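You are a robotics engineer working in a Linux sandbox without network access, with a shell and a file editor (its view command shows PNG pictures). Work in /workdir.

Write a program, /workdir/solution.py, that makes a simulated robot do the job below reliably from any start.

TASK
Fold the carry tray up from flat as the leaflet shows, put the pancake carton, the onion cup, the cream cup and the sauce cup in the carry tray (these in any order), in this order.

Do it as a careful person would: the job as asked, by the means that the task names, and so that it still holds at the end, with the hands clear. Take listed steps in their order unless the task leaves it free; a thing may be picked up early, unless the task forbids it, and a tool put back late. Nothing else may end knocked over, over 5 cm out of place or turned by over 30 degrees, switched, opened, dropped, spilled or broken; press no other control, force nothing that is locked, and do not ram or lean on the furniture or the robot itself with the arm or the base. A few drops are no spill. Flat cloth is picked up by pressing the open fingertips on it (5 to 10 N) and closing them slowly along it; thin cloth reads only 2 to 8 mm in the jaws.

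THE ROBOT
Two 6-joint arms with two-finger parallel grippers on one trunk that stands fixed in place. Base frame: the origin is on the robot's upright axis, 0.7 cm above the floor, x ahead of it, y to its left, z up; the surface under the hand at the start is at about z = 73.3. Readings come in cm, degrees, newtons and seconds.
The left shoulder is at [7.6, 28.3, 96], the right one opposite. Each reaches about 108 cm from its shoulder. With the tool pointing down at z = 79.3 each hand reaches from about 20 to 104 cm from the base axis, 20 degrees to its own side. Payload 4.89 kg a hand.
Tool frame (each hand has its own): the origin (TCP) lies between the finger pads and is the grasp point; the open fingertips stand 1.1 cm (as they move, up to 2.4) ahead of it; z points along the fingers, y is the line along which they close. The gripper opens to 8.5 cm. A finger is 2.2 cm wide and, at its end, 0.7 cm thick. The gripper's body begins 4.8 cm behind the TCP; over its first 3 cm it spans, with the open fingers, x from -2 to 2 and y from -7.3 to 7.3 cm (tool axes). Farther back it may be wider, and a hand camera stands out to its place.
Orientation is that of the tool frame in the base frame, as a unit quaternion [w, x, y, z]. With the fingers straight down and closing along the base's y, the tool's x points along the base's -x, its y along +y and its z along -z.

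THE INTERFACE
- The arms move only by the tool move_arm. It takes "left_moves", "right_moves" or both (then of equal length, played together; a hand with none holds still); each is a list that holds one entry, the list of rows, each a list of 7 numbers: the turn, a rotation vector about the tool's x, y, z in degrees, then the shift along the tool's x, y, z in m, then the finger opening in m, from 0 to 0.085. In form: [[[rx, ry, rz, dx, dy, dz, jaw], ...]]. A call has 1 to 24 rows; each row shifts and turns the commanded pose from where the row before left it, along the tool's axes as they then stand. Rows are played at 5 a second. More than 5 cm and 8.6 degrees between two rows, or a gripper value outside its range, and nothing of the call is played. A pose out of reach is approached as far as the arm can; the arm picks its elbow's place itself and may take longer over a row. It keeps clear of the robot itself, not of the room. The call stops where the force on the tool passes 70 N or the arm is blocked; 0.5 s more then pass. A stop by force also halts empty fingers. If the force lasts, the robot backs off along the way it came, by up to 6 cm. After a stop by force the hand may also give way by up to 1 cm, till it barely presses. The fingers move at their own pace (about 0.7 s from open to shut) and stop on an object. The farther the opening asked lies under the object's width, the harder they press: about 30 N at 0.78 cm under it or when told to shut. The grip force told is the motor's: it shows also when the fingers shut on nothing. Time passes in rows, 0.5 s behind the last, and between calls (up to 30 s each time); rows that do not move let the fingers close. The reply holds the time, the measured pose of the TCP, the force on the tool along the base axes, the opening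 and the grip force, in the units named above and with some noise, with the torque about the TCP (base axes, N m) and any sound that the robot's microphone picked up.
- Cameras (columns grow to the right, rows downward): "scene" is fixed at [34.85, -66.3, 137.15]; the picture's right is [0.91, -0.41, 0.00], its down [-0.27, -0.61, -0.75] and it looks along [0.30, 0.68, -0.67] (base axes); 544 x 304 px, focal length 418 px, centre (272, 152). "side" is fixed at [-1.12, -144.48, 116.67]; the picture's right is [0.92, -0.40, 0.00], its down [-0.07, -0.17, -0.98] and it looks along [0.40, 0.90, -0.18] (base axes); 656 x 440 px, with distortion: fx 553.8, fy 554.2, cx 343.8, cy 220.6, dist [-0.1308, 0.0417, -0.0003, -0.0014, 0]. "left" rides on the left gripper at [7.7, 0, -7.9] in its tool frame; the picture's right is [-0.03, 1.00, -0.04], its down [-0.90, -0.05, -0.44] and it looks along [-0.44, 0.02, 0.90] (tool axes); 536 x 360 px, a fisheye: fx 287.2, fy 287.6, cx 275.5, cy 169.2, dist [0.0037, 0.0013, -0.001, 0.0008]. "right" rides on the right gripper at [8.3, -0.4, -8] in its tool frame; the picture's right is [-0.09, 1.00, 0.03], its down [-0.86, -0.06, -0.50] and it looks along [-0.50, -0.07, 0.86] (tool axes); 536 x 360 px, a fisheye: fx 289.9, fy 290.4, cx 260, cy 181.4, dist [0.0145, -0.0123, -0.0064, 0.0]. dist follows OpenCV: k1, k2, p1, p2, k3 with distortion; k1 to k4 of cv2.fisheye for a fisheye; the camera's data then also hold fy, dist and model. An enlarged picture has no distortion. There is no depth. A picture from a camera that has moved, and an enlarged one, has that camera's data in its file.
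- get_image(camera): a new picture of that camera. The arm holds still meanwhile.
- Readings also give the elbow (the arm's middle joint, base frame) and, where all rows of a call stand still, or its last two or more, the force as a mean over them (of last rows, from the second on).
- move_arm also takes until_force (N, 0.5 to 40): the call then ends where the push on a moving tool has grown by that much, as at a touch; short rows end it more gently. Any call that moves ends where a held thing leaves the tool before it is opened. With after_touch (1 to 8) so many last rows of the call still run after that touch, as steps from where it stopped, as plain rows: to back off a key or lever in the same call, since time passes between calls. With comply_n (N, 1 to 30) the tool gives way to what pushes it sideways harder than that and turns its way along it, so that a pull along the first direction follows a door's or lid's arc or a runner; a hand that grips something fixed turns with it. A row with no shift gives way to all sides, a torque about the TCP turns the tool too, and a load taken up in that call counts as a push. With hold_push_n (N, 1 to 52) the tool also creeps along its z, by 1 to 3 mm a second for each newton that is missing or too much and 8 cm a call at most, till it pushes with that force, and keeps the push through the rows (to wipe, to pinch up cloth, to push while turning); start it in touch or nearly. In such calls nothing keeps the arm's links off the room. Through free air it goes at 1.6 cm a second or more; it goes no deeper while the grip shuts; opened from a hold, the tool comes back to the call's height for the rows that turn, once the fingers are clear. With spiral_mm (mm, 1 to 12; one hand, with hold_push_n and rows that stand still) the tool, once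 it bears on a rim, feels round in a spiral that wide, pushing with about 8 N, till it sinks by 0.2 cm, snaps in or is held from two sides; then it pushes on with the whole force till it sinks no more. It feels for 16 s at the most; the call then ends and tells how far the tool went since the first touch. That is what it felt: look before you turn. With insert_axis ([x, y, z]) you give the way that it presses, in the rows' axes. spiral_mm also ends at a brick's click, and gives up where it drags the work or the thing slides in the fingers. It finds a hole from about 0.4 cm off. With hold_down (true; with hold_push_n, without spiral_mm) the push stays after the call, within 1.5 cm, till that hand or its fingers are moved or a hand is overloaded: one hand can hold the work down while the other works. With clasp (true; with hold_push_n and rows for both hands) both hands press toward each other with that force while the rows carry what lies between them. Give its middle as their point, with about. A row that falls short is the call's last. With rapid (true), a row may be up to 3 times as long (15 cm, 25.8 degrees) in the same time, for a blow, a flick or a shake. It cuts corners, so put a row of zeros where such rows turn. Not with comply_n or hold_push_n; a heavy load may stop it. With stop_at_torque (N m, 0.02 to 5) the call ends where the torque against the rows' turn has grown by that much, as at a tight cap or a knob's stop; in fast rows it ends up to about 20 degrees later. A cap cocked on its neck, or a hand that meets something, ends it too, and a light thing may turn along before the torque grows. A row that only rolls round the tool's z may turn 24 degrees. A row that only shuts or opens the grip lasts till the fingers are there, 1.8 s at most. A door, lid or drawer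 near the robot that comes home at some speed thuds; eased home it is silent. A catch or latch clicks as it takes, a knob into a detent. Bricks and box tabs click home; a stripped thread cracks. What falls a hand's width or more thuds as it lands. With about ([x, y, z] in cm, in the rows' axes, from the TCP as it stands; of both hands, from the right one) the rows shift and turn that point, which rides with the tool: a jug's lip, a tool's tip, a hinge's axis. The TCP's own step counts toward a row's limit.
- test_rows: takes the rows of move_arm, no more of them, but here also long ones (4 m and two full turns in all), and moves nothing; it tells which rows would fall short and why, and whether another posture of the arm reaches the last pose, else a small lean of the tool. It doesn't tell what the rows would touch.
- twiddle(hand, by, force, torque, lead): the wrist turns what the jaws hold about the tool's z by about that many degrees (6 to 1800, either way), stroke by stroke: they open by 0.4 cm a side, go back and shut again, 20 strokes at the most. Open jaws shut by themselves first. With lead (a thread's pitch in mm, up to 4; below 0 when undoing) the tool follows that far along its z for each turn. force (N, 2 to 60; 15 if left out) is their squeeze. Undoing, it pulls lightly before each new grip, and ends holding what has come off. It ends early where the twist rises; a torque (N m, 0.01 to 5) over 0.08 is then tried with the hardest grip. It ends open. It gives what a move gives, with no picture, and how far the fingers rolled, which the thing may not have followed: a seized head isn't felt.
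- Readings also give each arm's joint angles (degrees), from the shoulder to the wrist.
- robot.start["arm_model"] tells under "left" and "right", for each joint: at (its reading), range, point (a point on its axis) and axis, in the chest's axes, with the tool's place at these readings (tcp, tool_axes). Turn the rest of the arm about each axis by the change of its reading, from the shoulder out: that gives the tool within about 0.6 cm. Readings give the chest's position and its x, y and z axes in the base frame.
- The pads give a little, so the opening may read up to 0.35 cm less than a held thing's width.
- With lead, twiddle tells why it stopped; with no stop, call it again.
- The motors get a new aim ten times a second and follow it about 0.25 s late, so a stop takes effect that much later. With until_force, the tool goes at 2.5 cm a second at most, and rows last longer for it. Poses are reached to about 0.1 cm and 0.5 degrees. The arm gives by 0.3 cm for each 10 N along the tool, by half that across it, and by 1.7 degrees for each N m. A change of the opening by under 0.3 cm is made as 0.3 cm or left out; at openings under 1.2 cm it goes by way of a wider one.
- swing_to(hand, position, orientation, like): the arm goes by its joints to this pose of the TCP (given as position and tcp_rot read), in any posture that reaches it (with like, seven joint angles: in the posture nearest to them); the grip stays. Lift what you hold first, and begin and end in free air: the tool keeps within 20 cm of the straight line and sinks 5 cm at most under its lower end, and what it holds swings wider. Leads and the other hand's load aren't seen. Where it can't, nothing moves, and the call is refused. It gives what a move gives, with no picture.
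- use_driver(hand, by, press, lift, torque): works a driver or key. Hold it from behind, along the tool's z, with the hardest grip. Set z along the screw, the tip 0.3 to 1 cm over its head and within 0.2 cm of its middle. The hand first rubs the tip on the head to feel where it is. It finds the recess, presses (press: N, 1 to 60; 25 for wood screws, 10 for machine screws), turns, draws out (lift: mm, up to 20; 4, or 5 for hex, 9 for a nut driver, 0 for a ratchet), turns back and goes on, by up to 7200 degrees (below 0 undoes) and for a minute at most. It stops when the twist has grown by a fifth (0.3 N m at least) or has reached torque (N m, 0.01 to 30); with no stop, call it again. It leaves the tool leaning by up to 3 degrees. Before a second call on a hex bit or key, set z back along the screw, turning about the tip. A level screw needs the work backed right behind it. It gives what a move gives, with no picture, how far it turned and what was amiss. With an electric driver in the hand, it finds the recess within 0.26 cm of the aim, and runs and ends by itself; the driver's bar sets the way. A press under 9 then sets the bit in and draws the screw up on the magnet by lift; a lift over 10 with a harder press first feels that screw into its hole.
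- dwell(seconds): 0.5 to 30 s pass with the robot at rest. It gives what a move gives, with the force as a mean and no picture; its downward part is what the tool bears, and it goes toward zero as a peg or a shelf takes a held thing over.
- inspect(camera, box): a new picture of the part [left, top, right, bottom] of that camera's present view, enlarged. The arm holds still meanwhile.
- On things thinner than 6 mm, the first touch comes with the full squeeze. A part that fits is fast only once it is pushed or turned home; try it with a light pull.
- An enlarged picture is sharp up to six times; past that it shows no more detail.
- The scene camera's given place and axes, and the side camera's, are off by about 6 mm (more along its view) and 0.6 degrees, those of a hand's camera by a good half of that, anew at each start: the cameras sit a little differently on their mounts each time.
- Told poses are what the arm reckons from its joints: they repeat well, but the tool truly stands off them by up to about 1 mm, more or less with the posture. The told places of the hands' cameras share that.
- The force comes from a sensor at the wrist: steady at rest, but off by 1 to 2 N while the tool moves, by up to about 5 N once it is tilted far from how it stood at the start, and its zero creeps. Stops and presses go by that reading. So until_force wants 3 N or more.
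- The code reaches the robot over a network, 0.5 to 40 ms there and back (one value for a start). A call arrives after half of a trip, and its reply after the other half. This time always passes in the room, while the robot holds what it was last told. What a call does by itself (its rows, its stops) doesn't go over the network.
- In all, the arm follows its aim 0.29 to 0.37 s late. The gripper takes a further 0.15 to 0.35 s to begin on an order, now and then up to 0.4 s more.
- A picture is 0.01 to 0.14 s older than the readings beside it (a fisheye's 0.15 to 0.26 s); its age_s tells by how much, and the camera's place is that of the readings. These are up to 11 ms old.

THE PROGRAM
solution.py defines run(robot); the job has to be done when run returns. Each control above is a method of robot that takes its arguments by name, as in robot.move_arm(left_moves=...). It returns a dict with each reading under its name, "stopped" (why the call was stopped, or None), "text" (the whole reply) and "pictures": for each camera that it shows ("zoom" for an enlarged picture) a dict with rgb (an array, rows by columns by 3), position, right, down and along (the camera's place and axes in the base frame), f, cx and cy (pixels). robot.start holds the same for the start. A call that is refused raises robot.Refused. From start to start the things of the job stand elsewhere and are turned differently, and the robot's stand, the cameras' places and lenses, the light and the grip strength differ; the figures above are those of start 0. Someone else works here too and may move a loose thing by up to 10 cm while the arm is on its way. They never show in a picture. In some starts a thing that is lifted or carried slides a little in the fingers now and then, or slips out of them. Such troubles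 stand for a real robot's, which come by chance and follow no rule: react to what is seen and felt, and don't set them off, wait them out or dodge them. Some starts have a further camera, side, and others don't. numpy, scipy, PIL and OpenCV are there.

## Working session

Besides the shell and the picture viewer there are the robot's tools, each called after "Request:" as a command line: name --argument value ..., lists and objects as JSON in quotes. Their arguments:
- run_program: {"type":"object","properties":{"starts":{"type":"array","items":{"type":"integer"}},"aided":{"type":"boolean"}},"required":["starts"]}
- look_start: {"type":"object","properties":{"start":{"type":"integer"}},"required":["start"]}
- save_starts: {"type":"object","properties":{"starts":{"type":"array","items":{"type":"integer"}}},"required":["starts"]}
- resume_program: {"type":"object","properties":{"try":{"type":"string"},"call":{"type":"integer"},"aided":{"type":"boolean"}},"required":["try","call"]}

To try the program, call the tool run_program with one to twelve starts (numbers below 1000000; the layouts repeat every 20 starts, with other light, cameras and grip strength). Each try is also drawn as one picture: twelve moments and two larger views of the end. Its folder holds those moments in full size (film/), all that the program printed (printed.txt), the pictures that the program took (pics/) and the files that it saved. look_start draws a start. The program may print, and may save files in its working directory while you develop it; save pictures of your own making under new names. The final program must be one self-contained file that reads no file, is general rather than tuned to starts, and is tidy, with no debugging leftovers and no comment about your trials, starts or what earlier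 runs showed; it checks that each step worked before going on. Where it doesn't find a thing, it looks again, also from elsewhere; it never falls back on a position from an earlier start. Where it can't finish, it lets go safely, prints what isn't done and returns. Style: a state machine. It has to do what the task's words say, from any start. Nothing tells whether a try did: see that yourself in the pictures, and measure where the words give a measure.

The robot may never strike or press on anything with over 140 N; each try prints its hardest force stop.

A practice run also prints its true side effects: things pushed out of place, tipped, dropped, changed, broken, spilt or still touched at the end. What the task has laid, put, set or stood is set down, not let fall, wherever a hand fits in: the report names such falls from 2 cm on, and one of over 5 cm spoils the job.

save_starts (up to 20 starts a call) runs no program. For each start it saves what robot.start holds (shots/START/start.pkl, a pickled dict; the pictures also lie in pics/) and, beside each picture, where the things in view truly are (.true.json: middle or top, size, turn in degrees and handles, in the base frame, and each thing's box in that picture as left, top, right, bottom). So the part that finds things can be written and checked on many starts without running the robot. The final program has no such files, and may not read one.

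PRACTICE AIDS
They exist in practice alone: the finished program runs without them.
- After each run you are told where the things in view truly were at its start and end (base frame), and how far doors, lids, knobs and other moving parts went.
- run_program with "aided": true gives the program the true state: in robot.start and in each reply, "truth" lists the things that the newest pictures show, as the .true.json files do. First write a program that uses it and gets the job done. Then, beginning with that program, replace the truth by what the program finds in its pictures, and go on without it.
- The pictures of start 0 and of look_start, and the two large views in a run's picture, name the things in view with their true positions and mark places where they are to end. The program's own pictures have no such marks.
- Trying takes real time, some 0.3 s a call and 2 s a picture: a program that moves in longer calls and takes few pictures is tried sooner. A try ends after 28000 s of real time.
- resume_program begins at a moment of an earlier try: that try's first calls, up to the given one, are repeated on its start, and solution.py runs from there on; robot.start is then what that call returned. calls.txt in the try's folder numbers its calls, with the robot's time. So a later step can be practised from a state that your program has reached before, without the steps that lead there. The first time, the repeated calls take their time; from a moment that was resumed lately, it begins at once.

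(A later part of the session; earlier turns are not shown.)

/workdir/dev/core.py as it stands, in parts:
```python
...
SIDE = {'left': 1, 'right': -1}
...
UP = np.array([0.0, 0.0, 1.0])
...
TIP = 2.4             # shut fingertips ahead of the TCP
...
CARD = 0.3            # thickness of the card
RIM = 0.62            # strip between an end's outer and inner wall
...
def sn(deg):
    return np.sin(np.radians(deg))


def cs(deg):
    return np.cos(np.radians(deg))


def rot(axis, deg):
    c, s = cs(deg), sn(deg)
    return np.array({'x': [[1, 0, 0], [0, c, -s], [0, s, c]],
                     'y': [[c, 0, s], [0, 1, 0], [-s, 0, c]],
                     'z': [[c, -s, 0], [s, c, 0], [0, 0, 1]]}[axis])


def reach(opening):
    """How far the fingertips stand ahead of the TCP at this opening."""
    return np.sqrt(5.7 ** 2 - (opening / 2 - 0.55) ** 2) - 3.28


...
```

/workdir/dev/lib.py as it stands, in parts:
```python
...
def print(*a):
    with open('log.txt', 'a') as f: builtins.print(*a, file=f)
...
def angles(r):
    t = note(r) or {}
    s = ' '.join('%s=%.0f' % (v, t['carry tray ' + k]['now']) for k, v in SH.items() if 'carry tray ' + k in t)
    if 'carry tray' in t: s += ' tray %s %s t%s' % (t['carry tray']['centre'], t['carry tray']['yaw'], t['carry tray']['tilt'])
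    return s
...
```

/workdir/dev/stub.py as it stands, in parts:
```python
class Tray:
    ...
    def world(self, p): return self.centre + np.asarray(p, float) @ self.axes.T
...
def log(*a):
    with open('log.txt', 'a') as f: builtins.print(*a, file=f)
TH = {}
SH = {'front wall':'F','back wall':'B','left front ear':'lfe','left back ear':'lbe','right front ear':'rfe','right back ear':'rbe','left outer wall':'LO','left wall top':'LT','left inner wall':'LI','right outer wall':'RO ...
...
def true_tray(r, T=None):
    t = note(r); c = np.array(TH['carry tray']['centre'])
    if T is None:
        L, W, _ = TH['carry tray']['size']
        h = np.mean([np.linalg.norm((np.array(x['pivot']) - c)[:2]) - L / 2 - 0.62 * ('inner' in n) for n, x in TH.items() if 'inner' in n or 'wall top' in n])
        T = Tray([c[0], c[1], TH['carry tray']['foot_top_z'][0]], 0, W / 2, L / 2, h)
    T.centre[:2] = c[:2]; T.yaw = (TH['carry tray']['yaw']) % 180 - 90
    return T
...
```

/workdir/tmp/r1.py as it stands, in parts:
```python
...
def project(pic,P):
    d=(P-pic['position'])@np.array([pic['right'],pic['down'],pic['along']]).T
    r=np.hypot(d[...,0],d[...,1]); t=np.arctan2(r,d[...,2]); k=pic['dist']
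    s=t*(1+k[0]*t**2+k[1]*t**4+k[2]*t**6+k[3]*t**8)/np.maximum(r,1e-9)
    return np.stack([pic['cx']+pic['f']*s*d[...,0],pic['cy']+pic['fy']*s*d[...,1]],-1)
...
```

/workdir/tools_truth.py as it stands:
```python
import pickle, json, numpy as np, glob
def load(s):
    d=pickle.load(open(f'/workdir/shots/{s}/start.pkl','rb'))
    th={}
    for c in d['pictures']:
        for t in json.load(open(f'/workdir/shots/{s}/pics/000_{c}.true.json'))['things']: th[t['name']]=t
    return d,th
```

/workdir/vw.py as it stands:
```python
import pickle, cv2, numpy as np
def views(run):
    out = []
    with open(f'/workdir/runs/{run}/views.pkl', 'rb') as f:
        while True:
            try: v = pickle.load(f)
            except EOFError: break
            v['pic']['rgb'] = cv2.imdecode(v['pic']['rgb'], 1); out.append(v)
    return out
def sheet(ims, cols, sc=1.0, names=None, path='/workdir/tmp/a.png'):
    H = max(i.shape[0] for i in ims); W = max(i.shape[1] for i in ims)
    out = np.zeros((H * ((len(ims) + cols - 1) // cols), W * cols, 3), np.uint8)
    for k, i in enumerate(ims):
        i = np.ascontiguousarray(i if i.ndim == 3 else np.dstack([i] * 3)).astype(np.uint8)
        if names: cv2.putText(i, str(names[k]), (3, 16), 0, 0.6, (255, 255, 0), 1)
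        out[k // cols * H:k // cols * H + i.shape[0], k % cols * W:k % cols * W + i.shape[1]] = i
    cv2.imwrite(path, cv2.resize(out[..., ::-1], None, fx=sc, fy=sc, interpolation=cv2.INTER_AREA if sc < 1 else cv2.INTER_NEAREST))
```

View /workdir/tmp/a.png

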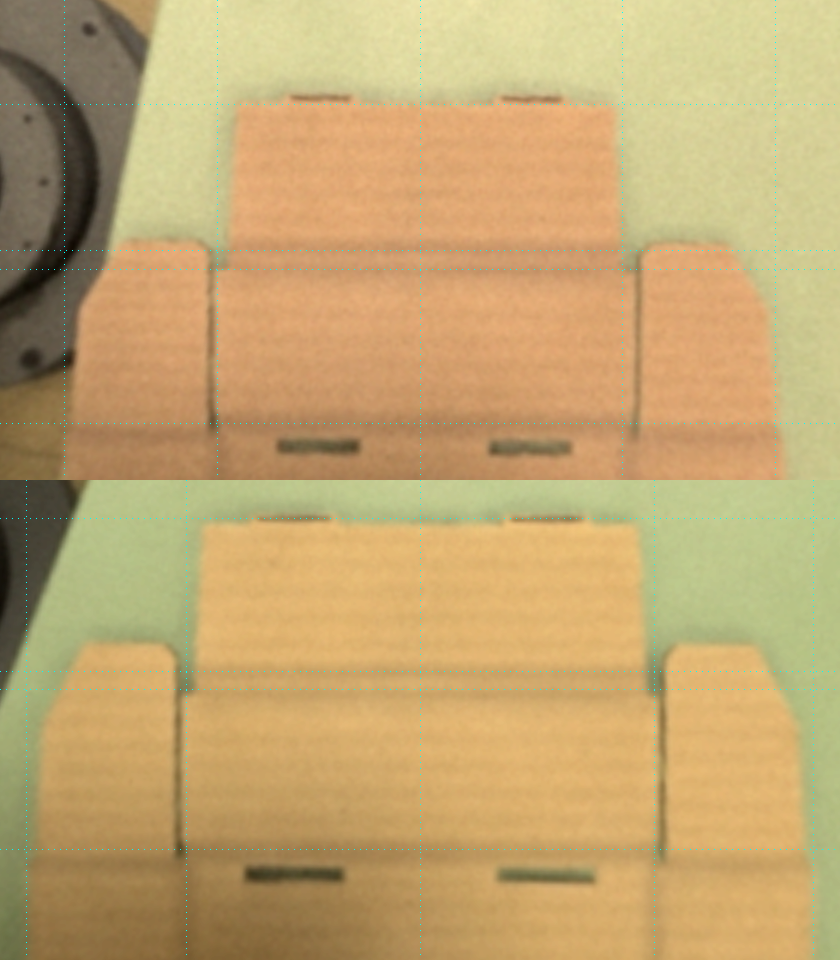

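```bash
cd /workdir && cat > tmp/r2.py <<'EOF'
import sys; sys.path.insert(0,'/workdir')
from vw import *
from tools_truth import load
exec(open('/workdir/dev/core.py').read()); exec(open('/workdir/dev/stub.py').read())
exec(open('/workdir/tmp/r1.py').read().split('ims=[]')[0].split("stub.py').read())")[1])
def col(pic,P):
    uv=project(pic,P).round().astype(int); ok=(uv[:,0]>=0)&(uv[:,0]<536)&(uv[:,1]>=0)&(uv[:,1]<230)
    if ok.sum()<5: return None
    c=pic['rgb'][uv[ok,1],uv[ok,0]].astype(float)+1
    return np.array([np.median(np.log(c[:,0]/c[:,1])),np.median(np.log(c[:,2]/c[:,1])),np.median(c[:,1])])
rng=np.random.default_rng(0)
for s in range(20):
    d,th=load(s); t=th['carry tray']; T=Tray([*t['centre'][:2],t['foot_top_z'][0]],t['yaw']%180-90,t['size'][1]/2,t['size'][0]/2,5.2)
    o=[]
    for h in SIDE:
        pic=d['pictures'][h]
        c=col(pic,T.world(rng.uniform(-1,1,(400,3))*[7,19,0])); P=rng.uniform(-1,1,(400,3))*[10,6,0]; P[:,1]+=np.sign(P[:,1])*23; P[:,0]+=3
        g=col(pic,T.world(P)); o.append(f'{h[0]} card {c} tab {g}')
    print(s,*o, np.round(d['left_position']),np.round(d['right_position']))
xs=np.array([[th[n]['centre'][:2] for n in ('pancake carton','onion cup','cream cup','sauce cup') ] for th in [load(s)[1] for s in range(20)]])
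print(xs.min(0),xs.max(0))
EOF
python3 tmp/r2.py | sed -E 's/\[ +/[/g; s/  +/ /g'
```

```text
0 l card [0.29 -0.64 63. ] tab [0.01 -0.46 99. ] r card [0.31 -0.66 62.5 ] tab [0.02 -0.47 109. ] [63. 35. 104.] [64. -19. 98.]
1 l card [0.24 -0.5 73. ] tab [-0.03 -0.31 103.5 ] r card [0.41 -0.42 69. ] tab [0.14 -0.25 88. ] [44. 47. 106.] [47. 3. 101.]
2 l card [0.17 -0.45 94. ] tab [-0.01 -0.38 108. ] r card [0.3 -0.41 94. ] tab [0.1 -0.38 102.5 ] [52. 21. 103.] [71. -33. 102.]
3 l card [0.3 -0.37 90. ] tab [-0.05 -0.27 135. ] r card [0.3 -0.35 69. ] tab [-0.01 -0.21 112. ] [55. 10. 107.] [56. -50. 104.]
4 l card [0.33 -0.42 114. ] tab [0.15 -0.26 108. ] r card [0.24 -0.66 90. ] tab [0.04 -0.51 85. ] [62. 42. 108.] [53. -18. 99.]
5 l card [0.29 -0.49 104. ] tab [0.04 -0.35 98. ] r card [0.23 -0.5 85. ] tab [-0.04 -0.41 78. ] [56. 3. 106.] [56. -58. 101.]
6 l card [0.41 -0.54 66. ] tab [0.03 -0.39 121. ] r card [0.38 -0.57 58. ] tab [0.02 -0.42 106. ] [58. 34. 101.] [57. -16. 100.]
7 l card [0.42 -0.57 83. ] tab [0.1 -0.35 136. ] r card [0.28 -0.36 79. ] tab [-0.02 -0.28 122. ] [69. 30. 102.] [60. -15. 98.]
8 l card [0.24 -0.48 65. ] tab [-0.05 -0.23 121. ] r card [0.25 -0.61 70. ] tab [-0.02 -0.3 116. ] [55. 10. 103.] [50. -35. 106.]
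9 l card [0.33 -0.49 94.5 ] tab [-0.03 -0.31 125. ] r card [0.35 -0.57 83. ] tab [-0.02 -0.37 133. ] [59. 16. 108.] [63. -48. 107.]
10 l card [0.32 -0.5 58. ] tab [0.11 -0.34 68. ] r card [0.32 -0.57 62. ] tab [0.06 -0.35 81.5 ] [59. 33. 100.] [55. -10. 102.]
11 l card [0.32 -0.53 68. ] tab [0.06 -0.25 90. ] r card [0.36 -0.65 62. ] tab [0.18 -0.44 82. ] [57. 21. 103.] [60. -28. 100.]
12 l card [0.36 -0.42 59. ] tab [0.11 -0.28 101.5 ] r card [0.31 -0.43 67. ] tab [0.03 -0.32 153. ] [51. 40. 101.] [56. -6. 102.]
13 l card [0.25 -0.36 84. ] tab [-0.1 -0.39 73. ] r card [0.15 -0.42 80. ] tab [-0.19 -0.42 74. ] [70. 31. 99.] [50. -24. 107.]
14 l card [0.29 -0.36 103. ] tab [0.05 -0.31 94. ] r card [0.24 -0.28 100. ] tab [-0.01 -0.22 91. ] [62. 39. 103.] [59. -17. 106.]
15 l card [0.29 -0.35 78. ] tab [-0.06 -0.31 98. ] r card [0.42 -0.42 59. ] tab [0.05 -0.29 78. ] [55. 24. 107.] [58. -35. 101.]
16 l card [0.35 -0.43 76. ] tab [0.07 -0.38 106. ] r card [0.31 -0.44 66. ] tab [0.02 -0.36 106. ] [64. 26. 107.] [64. -32. 102.]
17 l card [0.33 -0.44 73. ] tab [0. -0.36 98.5 ] r card [0.22 -0.51 76. ] tab [-0.08 -0.41 130. ] [50. 25. 109.] [53. -18. 106.]
18 l card [0.27 -0.5 79. ] tab [0. -0.23 121. ] r card [0.31 -0.72 95. ] tab [0.03 -0.28 167. ] [64. 10. 97.] [53. -42. 100.]
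19 l card [0.22 -0.41 91. ] tab [-0.09 -0.4 114. ] r card [0.26 -0.41 77. ] tab [-0.07 -0.32 134. ] [52. 20. 104.] [62. -31. 98.]
[[42.1 5.3]
 [54.9 10.4]
 [40.9 -48.5]
 [56.2 -51.7]] [[66.1 48.8]
 [80.4 52.2]
 [65.4 -8.6]
 [80.8 -9.8]]
```

```bash
cd /workdir && cat > dev/see.py <<'EOF'


class Tray:
    """The card's place, sizes and fold angles. Its x runs to the back wall, its y to the left end.

    a and b are half the floor's width and length, h is the height of the walls.
    """

    def __init__(self, centre, yaw, a, b, h):
        self.centre, self.yaw, self.a, self.b, self.h = np.array(centre, float), yaw, a, b, h
        self.folds = {(part, s): 0.0 for s in (1, -1) for part in ('wall', 'outer', 'rim', 'inner')}
        self.folds.update({('ear', s, e): 0.0 for s in (1, -1) for e in (1, -1)})

    @property
    def axes(self):
        return rot('z', self.yaw)

    def world(self, p):
        return self.centre + np.asarray(p, float) @ self.axes.T

    def local(self, p):
        return (np.asarray(p, float) - self.centre) @ self.axes

    def pose(self, p, R, jaw=0.0, at=(0, 0, TIP)):
        """The hand's pose that brings its point `at` to the tray's point p."""
        R = self.axes @ R
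        return self.world(p) - R @ np.array(at, float), R, jaw

    @property
    def values(self):
        return dict(zip('xyz', self.centre), yaw=self.yaw, a=self.a, b=self.b, h=self.h) | self.folds

    def update(self, values):
        values = self.values | values
        self.centre = np.array([values.pop(key) for key in 'xyz'])
        self.yaw, self.a, self.b, self.h = (values.pop(key) for key in ('yaw', 'a', 'b', 'h'))
        self.folds = values

    def solids(self):
        """The corners of each panel."""
        a, b, h, solids = self.a, self.b, self.h, []

        def panel(origin, across, along, corners):
            middle = origin + np.array(corners) @ [across, along]
            half = np.cross(across, along) * CARD / 2
            solids.append(self.world(np.vstack([middle + half, middle - half]) + UP * CARD / 2))

        def strip(near, far, length, start=0.0):
            return [(-near, start), (near, start), (far, length), (-far, length)]

        ex, ey, _ = np.eye(3)
        panel(-b * ey, ex, ey, strip(a, a, 2 * b))
        for s in (1, -1):
            t = self.folds['wall', s]
            rise, inward = s * cs(t) * ex + sn(t) * UP, -s * sn(t) * ex + cs(t) * UP
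            panel(s * a * ex, ey, rise, strip(b - 0.35, b - 0.35, h))
            for e in (1, -1):
                t, tip = self.folds['ear', s, e], a - 0.45
                panel(s * a * ex + e * (b - 0.35) * ey, rise, e * cs(t) * ey + sn(t) * inward,
                      [(0.35, 0), (h - 0.15, 0), (h - 0.5, 0.65 * tip), (h - 1.8, tip), (0.7, tip), (0.35, tip - 0.4)])
        for e in (1, -1):
            origin, t = e * b * ey, 0
            for part, near, far, length in (('outer', a + 0.15, a + 0.15, h), ('rim', a - 0.2, a - 0.2, RIM),
                                            ('inner', a - 0.2, a - 0.45, h - 0.2)):
                t += self.folds[part, e]
                along = e * cs(t) * ey + sn(t) * UP
                panel(origin, ex, along, strip(near, far, length))
                origin = origin + length * along
            for s in (1, -1):
                panel(origin + s * 0.53 * a * ex, ex, along, strip(0.18 * a, 0.16 * a, 0.3, -0.5))
        return solids


class View:
    """A picture of a hand camera; `mount` holds that camera's shift and turn off its told place."""

    def __init__(self, picture, mount, blinds):
        self.picture, self.mount = picture, mount
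        self.rgb = cv2.GaussianBlur(picture['rgb'].astype(np.float32), (0, 0), 0.7) + 2
        hidden = np.zeros(self.rgb.shape[:2], np.uint8)
        for corners in blinds:
            cv2.fillConvexPoly(hidden, cv2.convexHull(self.pixels(corners).astype(np.int32)), 1)
        self.rgb[hidden > 0] = np.nan

    def frame(self):
        axes = np.array([self.picture[key] for key in ('right', 'down', 'along')]).T
        turn = Rotation.from_rotvec(self.mount[3:], degrees=True).as_matrix()
        return self.picture['position'] + axes @ self.mount[:3], axes @ turn

    def rays(self, points):
        eye, axes = self.frame()
        return unit((points - eye) @ axes)

    def pixels(self, points):
        rays, lens = self.rays(points), self.picture
        angle = np.arccos(np.clip(rays[..., 2:], -0.2, 1))
        angle = angle * np.polyval([*lens['dist'][::-1], 1], angle ** 2)
        return unit(rays[..., :2]) * angle * [lens['f'], lens['fy']] + [lens['cx'], lens['cy']]

    def colours(self, points):
        """The colours seen toward a grid of points; NaN where the picture does not show them."""
        return cv2.remap(self.rgb, self.pixels(points).astype(np.float32), None, cv2.INTER_LINEAR,
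                         borderValue=(np.nan,) * 3)

    def cast(self, points, z):
        """Where the lines of sight through the points meet the level z."""
        eye = self.frame()[0]
        return eye + (points - eye) * (z - eye[2]) / (points[..., 2:] - eye[2])

    def outline(self, model):
        """Points on the model's outline: their weights on its corners, their casts, their outward normals."""
        solids = model.solids()
        flat, first, hulls, weights, normals = self.cast(np.vstack(solids), model.centre[2]), 0, [], [], []
        for solid in solids:
            hull = first + cv2.convexHull(flat[first:first + len(solid), :2].astype(np.float32), returnPoints=False)[:, 0]
            first += len(solid)
            sides = flat[np.roll(hull, -1)] - flat[hull]
            hulls.append((flat[hull], unit(np.cross(sides, UP))))
            for i, j, side, normal in zip(hull, np.roll(hull, -1), sides, hulls[-1][1]):
                count = int(np.linalg.norm(side) / 0.5 + 0.3)
                for t in (np.arange(count) + 0.5) / max(count, 1):
                    weights.append(np.bincount([i, j], [1 - t, t], len(flat)))
                    normals.append(normal)
        weights, normals = np.array(weights), np.array(normals)
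        free = np.ones(len(weights), bool)
        for gap in (0.05, 0.3, 0.6):
            beside = weights @ flat + gap * normals
            for corners, outward in hulls:
                free &= (beside @ outward.T - (corners * outward).sum(1)).max(1) > 0
        return weights[free], weights[free] @ flat, normals[free]

    def edges(self, model, span):
        """Finds the card's edge within `span` of the model's outline.

        Returns the weights of the points found, the planes of sight that they lie in, and the number looked for.
        """
        weights, points, normals = self.outline(model)
        step, half = 0.05, 7
        offsets, along = np.arange(-span - 0.6, span + 0.61, step), np.cross(UP, normals)
        grid = points[:, None] + offsets[:, None] * normals[:, None]
        rgb = np.mean([self.colours(grid + shift * along[:, None]) for shift in (-0.15, 0, 0.15)], 0)
        shown = np.isfinite(rgb).all((1, 2))
        if shown.sum() < 10:
            return weights[:0], normals[:0], 0
        weights, points, normals, along, rgb = (each[shown] for each in (weights, points, normals, along, rgb))
        red, blue = np.log(rgb[..., 0] / rgb[..., 1]), np.log(rgb[..., 2] / rgb[..., 1])
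        card, table = np.median(red[:, :half]), np.median(red[:, -half:])
        share = (red - table) / max(card - table, 0.12)
        drop = ndimage.correlate1d(np.clip(share, -0.1, 1.1), np.r_[np.ones(half), 0, -np.ones(half)] / half)
        best = np.argmax(np.where(np.abs(offsets) <= span, drop - 0.05 * np.abs(offsets), -1), 1)
        rows, beyond = np.arange(len(best))[:, None], best[:, None] + np.arange(5, 12)
        found = ((drop[rows[:, 0], best] > 0.45) & (np.abs(share[rows, beyond].mean(1)) < 0.4)
                 & (np.abs(blue[rows, beyond].mean(1) - np.median(blue[:, -half:])) < 0.25))
        near = best[:, None] + np.arange(-4, 5)
        signal = rgb[..., 0] - np.exp(table) * rgb[..., 1] if MODE == 0 else np.clip(share, 0, 1)
        slope = np.maximum(-np.gradient(signal, axis=1), 0)[rows, near] ** 2 + 1e-9
        spots = points + normals * ((slope * offsets[near]).sum(1) / slope.sum(1))[:, None]
        planes = unit(np.cross(self.rays(spots), along @ self.frame()[1]))
        self.debug = points, spots, found
        return weights[found], planes[found], len(found)


def unit(v):
    return v / np.maximum(np.linalg.norm(v, axis=-1, keepdims=True), 1e-9)


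def fit(model, views, doubts, spans, mounts=()):
    """Fits the model's values named in `doubts`, and the given camera mounts, to the edges seen.

    Returns the share of the outline that agrees with the pictures.
    """
    prior = np.array([model.values[key] for key in doubts] + [0.0] * 6 * len(mounts))
    scale = np.array(list(doubts.values()) + [0.4] * 6 * len(mounts))
    x = np.concatenate([np.zeros(len(doubts)), *mounts]) / scale

    def misses(x):
        values = prior + x * scale
        model.update(dict(zip(doubts, values)))
        for mount, value in zip(mounts, values[len(doubts):].reshape(-1, 6)):
            mount[:] = value
        corners = np.vstack(model.solids())
        return np.concatenate([view.picture['f'] * (view.rays(weights @ corners) * planes).sum(1)
                               for view, (weights, planes, _) in zip(views, edges)])

    for span in spans:
        edges = [view.edges(model, span) for view in views]
        for soft in (8 * span, 4 * span, 2 * span):
            miss = misses(x)
            slopes = np.array([(misses(x + 1e-4 * each) - miss) / 1e-4 for each in np.eye(len(x))])
            weighted = slopes / (1 + (miss / soft) ** 2) / 4
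            x = x - np.linalg.solve(weighted @ slopes.T + np.eye(len(x)), weighted @ miss + x)
        miss = misses(x)
    fit.miss = miss
    return (np.abs(miss) < 1.5).sum() / max(sum(count for _, _, count in edges), 40)
MODE = 0
EOF
python3 - <<'EOF'
s=open('/workdir/dev/stub.py').read()
s=s[s.index('import pickle'):]
open('/workdir/dev/dbg.py','w').write('\n\n'+s)
EOF
cat > dev/off.py <<'EOF'
import sys, time, copy; sys.path.insert(0,'/workdir')
from vw import *
from tools_truth import load
for f in ('core','see','dbg'): exec(compile(open(f'/workdir/dev/{f}.py').read(), f, 'exec'))
import itertools
def blinds(hand, poses, jaws):
    out=[]
    for each,(p,R) in poses.items():
        w=jaws[each]/2
        boxes=[((-1.6,1.6),(s*(w-0.5),s*(w+2.2)),(-3,reach(2*w)+0.4)) for s in (1,-1)]+[((-2.4,2.4),(s*max(w-2,0),s*(w+4)),(-6,-1.8)) for s in (1,-1)]
        if each!=hand: boxes+=[((-5,5),(-7,7),(-14,-4.5)),((0,11),(-3,3),(-12,-6))]
        out+=[p+np.array(list(itertools.product(*b)))@R.T for b in boxes]
    return out
def mk(v,mounts): return View(v['pic'],mounts[v['hand']],blinds(v['hand'],v['poses'],v['jaws']))
KEY={('wall',1):'back wall',('wall',-1):'front wall'}
for e,n in ((1,'left'),(-1,'right')):
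    KEY.update({('outer',e):n+' outer wall',('rim',e):n+' wall top',('inner',e):n+' inner wall',('ear',1,e):n+' back ear',('ear',-1,e):n+' front ear'})
def truth_tray(th, T0=None):
    TH.clear(); T=true_tray({'truth':list(th.values())}, copy.deepcopy(T0))
    for k,n in KEY.items():
        if 'carry tray '+n in th: T.folds[k]=th['carry tray '+n]['now']
    if T0 is None:
        # refine the rounded pose from all points on the axes
        P=[(np.array(p),'x' if n.endswith(('front wall','back wall')) else 'y') for n,t in th.items() if 'wall' in n for p in [t['centre'],t['pivot']]+t.get('handles',[])]
        def res(x):
            T.centre[:2]=x[:2]; T.yaw=x[2]
            return [T.local(p)[1 if ax=='x' else 0] for p,ax in P]+list(x[:2]-th['carry tray']['centre'][:2])
        res(least_squares(res,[*T.centre[:2],T.yaw]).x)
    return T
def draw(view, sc=2):
    im=view.picture['rgb'].astype(float); im=np.clip(im*220/np.percentile(im,98),0,255); im[np.isnan(view.rgb[...,0])]+=(0,0,35)
    im=cv2.resize(im.clip(0,255).astype(np.uint8),None,fx=sc,fy=sc,interpolation=cv2.INTER_CUBIC)
    if hasattr(view,'debug'):
        p,s,f=view.debug
        for a,b,ok in zip((view.pixels(p)+.5)*sc-.5,(view.pixels(s)+.5)*sc-.5,f):
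            cv2.circle(im,tuple(int(round(c)) for c in a),1,(0,255,255) if ok else (255,0,0),-1)
            if ok: cv2.line(im,tuple(int(round(c)) for c in a),tuple(int(round(c)) for c in a+(b-a)*5),(255,0,255),1)
    return im
EOF
cat > tmp/t1.py <<'EOF'
exec(open('/workdir/dev/off.py').read())
for MODE in (0,1):
  for run in ('027_start0','027_start5','027_start11','027_start12'):
    V=views(run); M={h:np.zeros(6) for h in SIDE}; G=truth_tray(V[9]['truth'])
    W=[mk(v,M) for v in V[2:10]]
    T=Tray(G.centre+[.4,-.4,.5],G.yaw+1.5,7.5,10,5.2); t0=time.time()
    q=fit(T,W,dict(x=2,y=2,z=1,yaw=5,a=1,b=1,h=.5),(2,1,0.5,0.3,0.3),list(M.values()))
    print(run,'q %.2f rms %.2f'%(q,1.48*np.median(abs(fit.miss))),G.local(T.centre),np.array([T.yaw-G.yaw,T.a-G.a,T.b-G.b,T.h-G.h]),*M.values(),'%.1fs'%(time.time()-t0))
    if run=='027_start0' and MODE==0: sheet([draw(W[i],1.5) for i in (2,4,6,7)],2)
EOF
python3 tmp/t1.py
```

```text
027_start0 q 0.90 rms 0.32 [0.02 0.15 0.04] [-0.01 -0.01  0.05 -0.02] [-0.   -0.24 -0.6   0.12 -0.18  0.01] [ 0.12 -0.07  0.38 -0.49 -0.31  0.32] 0.9s
027_start5 q 0.87 rms 0.28 [ 0.03  0.06 -0.01] [ 0.03 -0.06  0.01 -0.03] [ 0.05  0.23 -0.15 -0.02  0.2  -0.37] [ 0.03 -0.37 -0.03 -0.34 -0.12  0.26] 0.9s
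027_start11 q 0.88 rms 0.29 [ 0.03 -0.03  0.26] [ 0.03 -0.04  0.03 -0.03] [0.1  0.33 0.33 0.02 0.55 0.09] [ 0.28  0.15 -0.16 -0.14 -0.04  0.  ] 0.9s
027_start12 q 0.83 rms 0.36 [-0.03  0.08  0.4 ] [ 0.09 -0.05  0.1  -0.07] [-0.   -0.19 -0.17  0.15 -0.09 -0.41] [ 0.13 -0.15  0.03 -0.29  0.04 -0.13] 0.9s
027_start0 q 0.90 rms 0.37 [0.03 0.15 0.03] [-0.02 -0.    0.06 -0.02] [ 0.   -0.24 -0.6   0.12 -0.19  0.01] [ 0.12 -0.08  0.38 -0.51 -0.32  0.33] 0.9s
027_start5 q 0.87 rms 0.33 [ 0.03  0.06 -0.02] [ 0.02 -0.05  0.02 -0.02] [ 0.06  0.23 -0.15 -0.02  0.2  -0.36] [ 0.05 -0.38 -0.03 -0.36 -0.14  0.26] 0.9s
027_start11 q 0.88 rms 0.33 [ 0.03 -0.02  0.26] [ 0.03 -0.03  0.03 -0.02] [0.09 0.33 0.33 0.02 0.56 0.1 ] [ 0.28  0.14 -0.17 -0.16 -0.04  0.01] 0.9s
027_start12 q 0.83 rms 0.40 [-0.03  0.09  0.39] [ 0.09 -0.05  0.11 -0.06] [-0.   -0.18 -0.17  0.16 -0.1  -0.4 ] [ 0.13 -0.14  0.03 -0.28  0.04 -0.13] 0.8s
```

View /workdir/tmp/a.png

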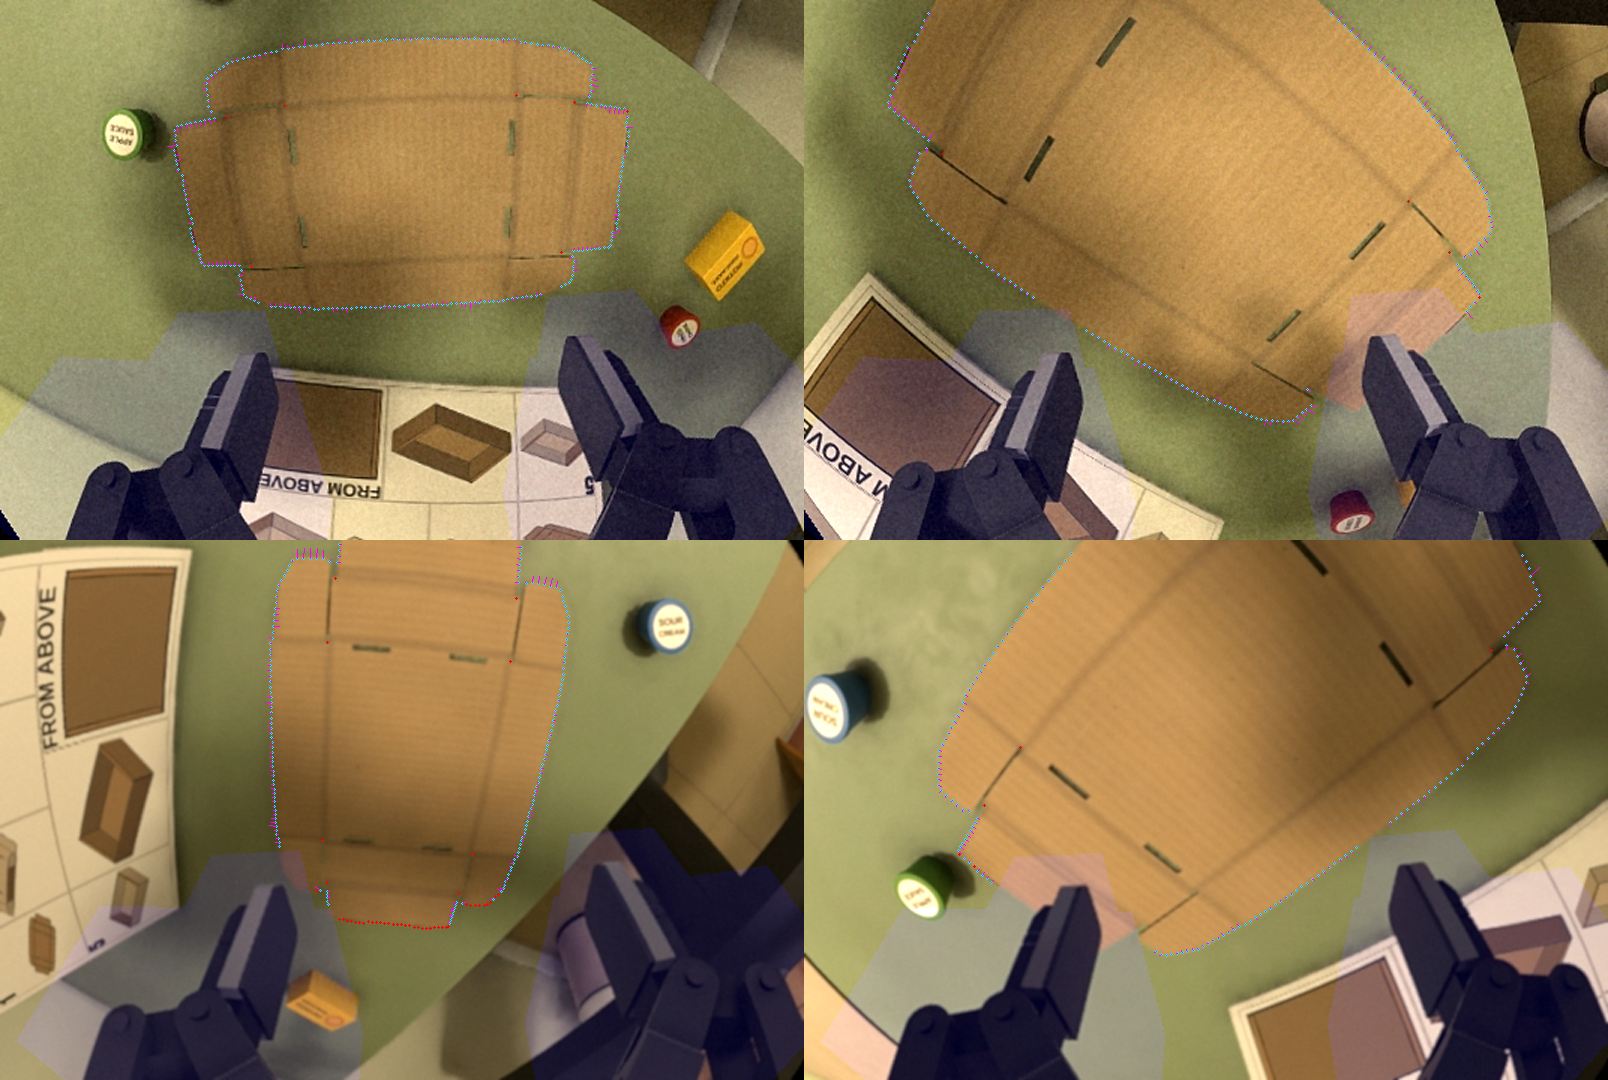

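```bash
cd /workdir && cat > tmp/t2.py <<'EOF'
exec(open('/workdir/dev/off.py').read())
for run in ('027_start0','027_start5','027_start11','027_start12'):
    V=views(run); M={h:np.zeros(6) for h in SIDE}; G=truth_tray(V[9]['truth'])
    W=[mk(v,M) for v in V[2:11]]
    T=Tray(G.centre+[.4,-.4,0],G.yaw+1.5,7.5,10,5.2)
    q=fit(T,W,dict(x=2,y=2,yaw=5,a=1,b=1,h=.5),(2,1,0.5,0.3,0.3),list(M.values()))
    a,b,h=G.a,G.b,G.h; T.a,T.b,T.h=a,b,h
    P=[];D=[]
    for w in W[2:]:
        w.edges(T,0.4); p,s,f=w.debug; P.append(abs(T.local(p[f]))); D.append(abs(T.local(s[f]))-abs(T.local(p[f])))
    P=np.vstack(P);D=np.vstack(D); X,Y=P[:,0],P[:,1]; tip=b+a-0.8
    R={'wall':((X>a+h-1)&(Y<b-1),0),'end':((X<2)&(Y>b+2*h),1),'tab':((abs(X-.53*a)<.8)&(Y>b+2*h),1),'side hi':((X>a-.8)&(abs(Y-b-2*h+.8)<.7),0),'side lo':((abs(X-a+.3)<.4)&(Y>tip+.3)&(Y<tip+1.5),0),'tip':((abs(X-a-2)<1)&(Y>tip-.5),1),'ear0':((X>a+h-1)&(abs(Y-b-.5)<.7),0),'ear1':((X>a+h-1)&(abs(Y-b-3)<.7),0),'cham':((X>a+h-1.8)&(abs(Y-tip+1.2)<.7),0)}
    print(run,a,b,round(h,2),' '.join('%s %.2f'%(k,np.median(D[m,i])) for k,(m,i) in R.items()))
for s in range(20):
    d,th=load(s); G=truth_tray(th)
    L=[2*np.linalg.norm(np.subtract(t['centre'],t['pivot'])@G.axes[:,1]) for n,t in th.items() if n.endswith('ear')]
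    H=[np.linalg.norm(np.subtract(t['handles'][0],t['pivot'])@G.axes[:,1]) for n,t in th.items() if n.endswith('ear')]
    print('%.2f %.2f %.2f %.2f %.2f|'%(G.a,G.b,G.h,np.mean(L)-G.a,np.mean(H)-G.a),end=' ')
EOF
python3 tmp/t2.py
```

```text
027_start0 7.65 10.4 5.24 wall -0.01 end -0.01 tab -0.04 side hi -0.07 side lo -0.06 tip 0.09 ear0 -0.04 ear1 -0.02 cham -0.02
027_start5 7.8 10.7 5.32 wall -0.06 end -0.05 tab -0.09 side hi -0.12 side lo -0.10 tip 0.03 ear0 -0.11 ear1 -0.10 cham -0.10
027_start11 7.35 10.0 5.3 wall -0.05 end -0.03 tab -0.07 side hi -0.11 side lo -0.07 tip 0.04 ear0 -0.08 ear1 -0.06 cham -0.06
027_start12 6.75 8.9 5.12 wall -0.08 end -0.03 tab -0.07 side hi -0.14 side lo -0.11 tip 0.11 ear0 -0.10 ear1 -0.08 cham -0.01
7.65 10.40 5.25 -0.88 -1.24| 6.85 9.75 5.40 -0.68 -1.09| 7.50 10.70 5.20 -0.87 -1.23| 7.50 9.70 5.06 -0.83 -1.24| 7.70 10.45 5.31 -0.87 -1.27| 7.80 10.70 5.32 -0.87 -1.31| 7.80 9.30 4.99 -0.87 -1.27| 8.05 9.50 4.98 -0.97 -1.29| 7.30 10.25 5.32 -0.81 -1.20| 7.55 10.00 5.08 -0.77 -1.19| 7.85 10.05 4.85 -0.94 -1.32| 7.35 10.00 5.30 -0.78 -1.21| 6.75 8.90 5.12 -0.65 -1.05| 7.30 10.00 4.93 -0.79 -1.18| 6.85 9.85 5.33 -0.69 -1.07| 8.15 9.20 5.22 -0.86 -1.37| 7.50 10.20 5.30 -0.73 -1.21| 7.70 10.10 4.84 -0.79 -1.23| 7.25 9.85 5.10 -0.85 -1.20| 7.45 9.95 4.97 -0.85 -1.25| 
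```

```bash
cd /workdir && python3 - <<'EOF'
s=open('dev/see.py').read()
s=s.replace("self.folds['ear', s, e], a - 0.45","self.folds['ear', s, e], a - 0.35").replace("('rim', a - 0.2, a - 0.2, RIM)","('rim', a - 0.25, a - 0.25, RIM)").replace("('inner', a - 0.2, a - 0.45, h - 0.2)","('inner', a - 0.25, a - 0.52, h - 0.2)").replace("(h - 0.15, 0), (h - 0.5,","(h - 0.18, 0), (h - 0.52,")
s=s.replace("((slope * offsets[near]).sum(1) / slope.sum(1))[:, None]","((slope * offsets[near]).sum(1) / slope.sum(1) + 0.04)[:, None]")
open('dev/see.py','w').write(s)
EOF
cat > tmp/t3.py <<'EOF'
exec(open('/workdir/dev/off.py').read())
rng=np.random.default_rng(1); ims=[]
for run in sys.argv[1:]:
    V=views(run); M={h:np.zeros(6) for h in SIDE}; G0=truth_tray(V[9]['truth'])
    T0=Tray(G0.centre+[.4,-.4,0],G0.yaw+1.5,7.5,10,5.2)
    q=fit(T0,[mk(v,M) for v in V[2:10]],dict(x=2,y=2,yaw=5,a=1,b=1,h=.5),(2,1,0.5,0.3,0.3),list(M.values()))
    print(run,G0.local(T0.centre),np.array([T0.yaw-G0.yaw,T0.a-G0.a,T0.b-G0.b,T0.h-G0.h]))
    for i,v in enumerate(V):
        if i<10: continue
        G=truth_tray(v['truth'],G0); T=copy.deepcopy(T0); T.centre=G.centre+[*rng.normal(0,.3,2),0]; T.yaw=G.yaw+rng.normal(0,1)
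        d=dict(x=.5,y=.5,yaw=2)
        for k,t in G.folds.items():
            if abs(t)>5 or (k[0]=='ear' and G.folds['wall',k[1]]>5): T.folds[k]=t+rng.normal(0,4); d[k]=8
        w=mk(v,M); q=fit(T,[w],d,(1.2,0.6,0.3,0.3))
        print(i,v['tag'],'q %.2f'%q,G.local(T.centre)[:2],'%.1f'%(T.yaw-G.yaw),' '.join('%s %+.0f'%(SH[KEY[k]],T.folds[k]-G.folds[k]) for k in d if k in KEY and abs(T.folds[k]-G.folds[k])>2))
        if i in (12,15,17,18,19,23) and len(ims)<6: ims.append(draw(w,1.5)[:,130:680])
sheet(ims,3)
EOF
python3 tmp/t3.py 027_start0 027_start12
```

```text
027_start0 [0.02 0.15 0.  ] [-0.01  0.02  0.01  0.01]
10 wall q 0.93 [0.03 0.02] -0.5 
11 wall q 0.87 [-0.06  0.06] 0.4 lbe +2
12 ears q 0.91 [0.01 0.01] -0.4 
13 eared q 0.96 [ 0.02 -0.01] 0.3 lbe +4 rbe -11 lfe -8
14 free q 0.72 [0.04 0.08] 0.3 rbe +10 rfe +5
15 ears q 0.86 [0.05 0.05] 0.3 
16 eared q 0.84 [-0.03  0.11] 0.3 rbe -3 lfe +3 rfe -2
17 creased q 0.73 [0.03 0.1 ] 0.5 LI +4 lfe -4 rfe -4
18 lifted q 0.60 [0.05 0.12] -0.2 LI -3 rbe -3 lfe +3
19 rolled q 0.60 [0.09 0.13] -0.5 LT +3 lbe -5 rbe +5 lfe +3
20 free q 0.63 [ 0.03 -0.01] -0.4 lbe -9 rfe -6
21 end q 0.88 [-0.06  0.01] -0.4 LO +3 LT +5 lbe -6 rbe +7 rfe -3
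22 creased q 0.92 [-0.03 -0.04] -0.3 LT -3 RI +5 lbe +6 rbe -6 lfe -10 rfe +2
23 lifted q 0.86 [-0.05 -0.04] -0.5 LO -3 LT -2 rbe -3 rfe -4
24 rolled q 0.63 [-0.02  0.08] -0.4 LI +2 lbe -5 rbe +3 lfe -2 rfe -4
25 park q 0.65 [-0.03  0.16] -0.2 LT -9 F +4 RT -2 lbe +3 rbe +3 lfe +8
26 park q 0.93 [-0.05  0.13] -0.2 LI -7 F +3 RT -5 RI +3 lbe +5 rfe -4
027_start12 [-0.03  0.08  0.  ] [ 0.08 -0.01  0.06 -0.03]
10 wall q 0.83 [-0.06 -0.  ] 0.4 
11 wall q 0.87 [-0.04  0.02] -0.1 
12 ears q 0.99 [-0.04  0.06] 0.1 lfe -4
13 eared q 0.99 [-0.07  0.02] 0.1 lbe -5 rbe +8 lfe -4
14 free q 0.81 [0.05 0.05] 0.2 
15 ears q 0.99 [0.09 0.05] 0.3 rbe -2 rfe +2
16 eared q 0.99 [0.07 0.06] 0.3 lbe -8 rfe -6
17 creased q 0.89 [-0.01  0.06] 0.3 LI +3 lbe -6 rbe +7 lfe -3 rfe -6
18 lifted q 0.85 [0.04 0.05] 0.4 lbe +3 lfe -3
19 rolled q 0.66 [0.06 0.01] -0.4 LT -4 lfe +4 rfe -3
20 free q 0.70 [-0.04  0.08] -0.4 LT -3 LI +3 lbe -7 rbe +2 lfe +3 rfe -2
21 end q 0.99 [-0.03  0.06] -0.4 LT -3 LI -6 lbe -4 rbe +4 rfe +3
22 creased q 0.99 [0.01 0.09] -0.5 LO +7 LI -2 RI +3 lbe -3 rfe +5
23 lifted q 0.96 [-0.11  0.07] 0.5 LO +6 LT -3 LI -3 RI -4 rbe -7 lfe +6
24 rolled q 0.78 [-0.15  0.18] -0.1 LO -3 LT -4 RT +5 rbe -5 lfe +3
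25 park q 0.56 [-0.05  0.1 ] -0.2 LT +2 LI -5 RT +2 lbe -3 rbe -2 lfe +4
26 park q 0.84 [-0.08  0.19] -0.2 LT +3 LI -4 F +2 RT +2 RI +4 lbe -3 rfe +5
```

View /workdir/tmp/a.png

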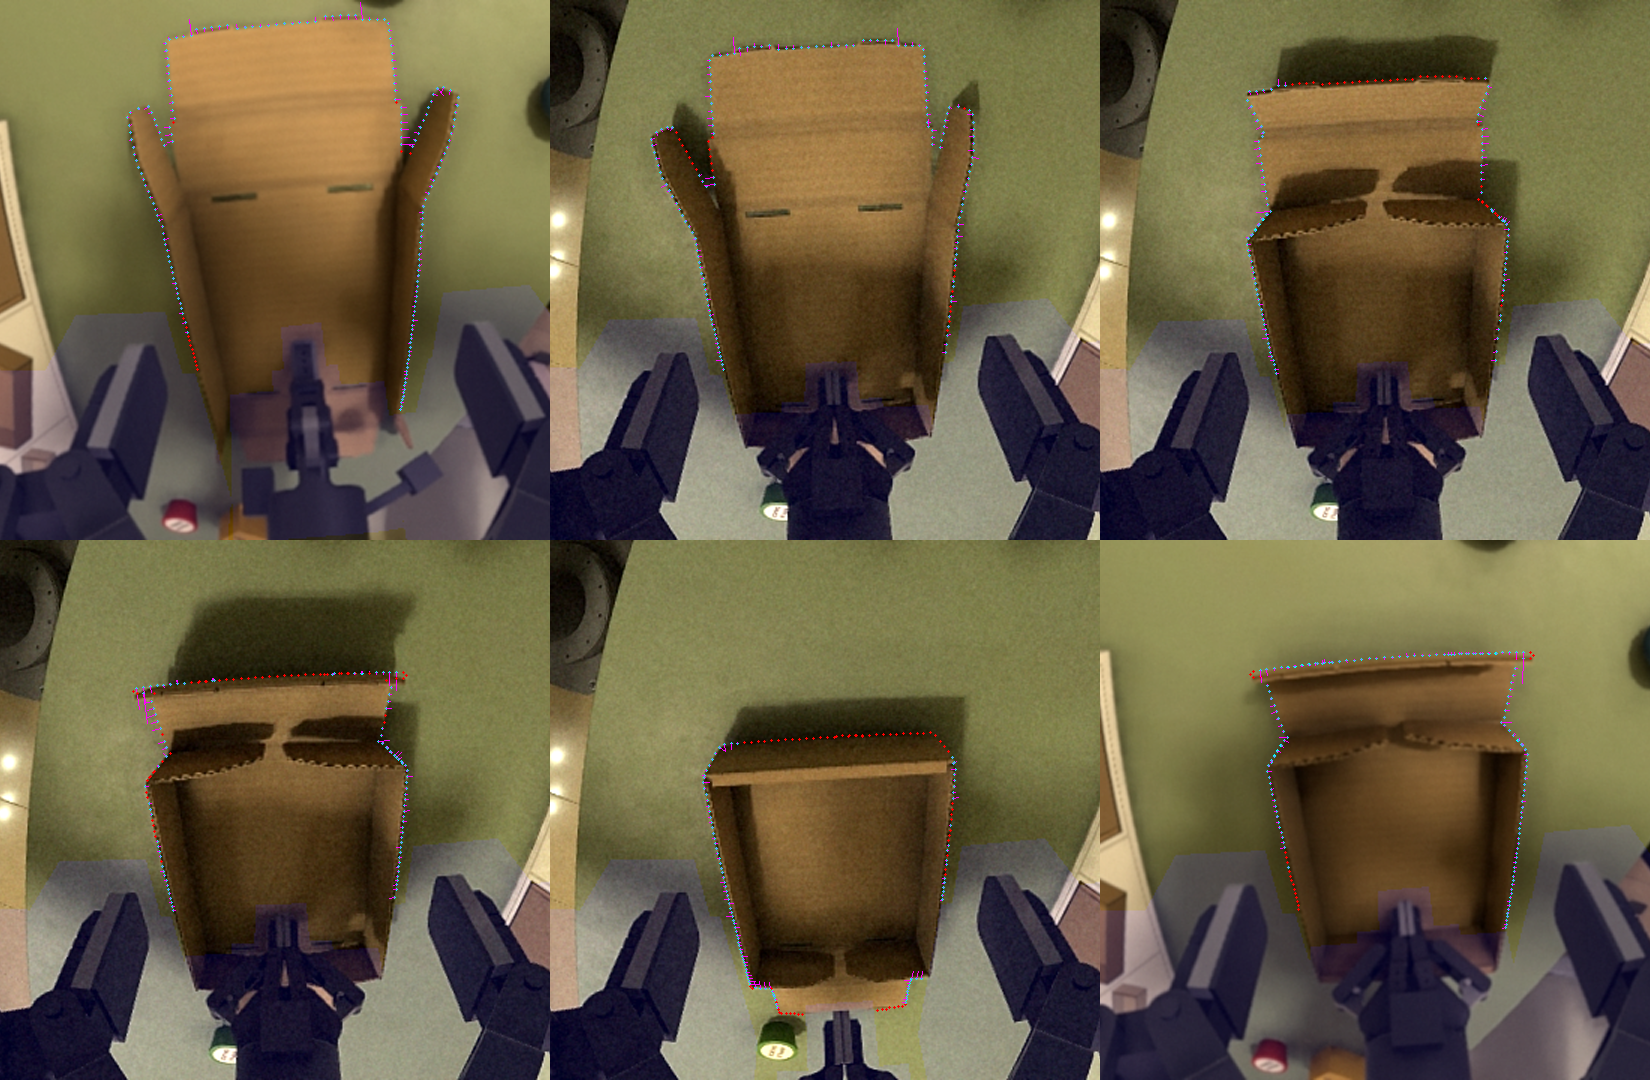

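```bash
cd /workdir && cat > tmp/t4.py <<'EOF'
exec(open('/workdir/dev/off.py').read())
ims=[]
for run,idx in (('027_start0',(17,19,25)),('027_start11',(14,17,18)),('027_start12',(19,24,25))):
    V=views(run)
    for i in idx:
        c=cv2.GaussianBlur(V[i]['pic']['rgb'].astype(np.float32),(0,0),1.0)+2
        q=np.log(c[...,0]/c[...,1]); q0=np.percentile(q,20)
        ims.append(cv2.applyColorMap(np.clip((q-q0+.1)/.6*255,0,255).astype(np.uint8),cv2.COLORMAP_TURBO)[...,::-1])
sheet(ims,3,0.8)
EOF
python3 tmp/t4.py
```

```text
(no output)
```

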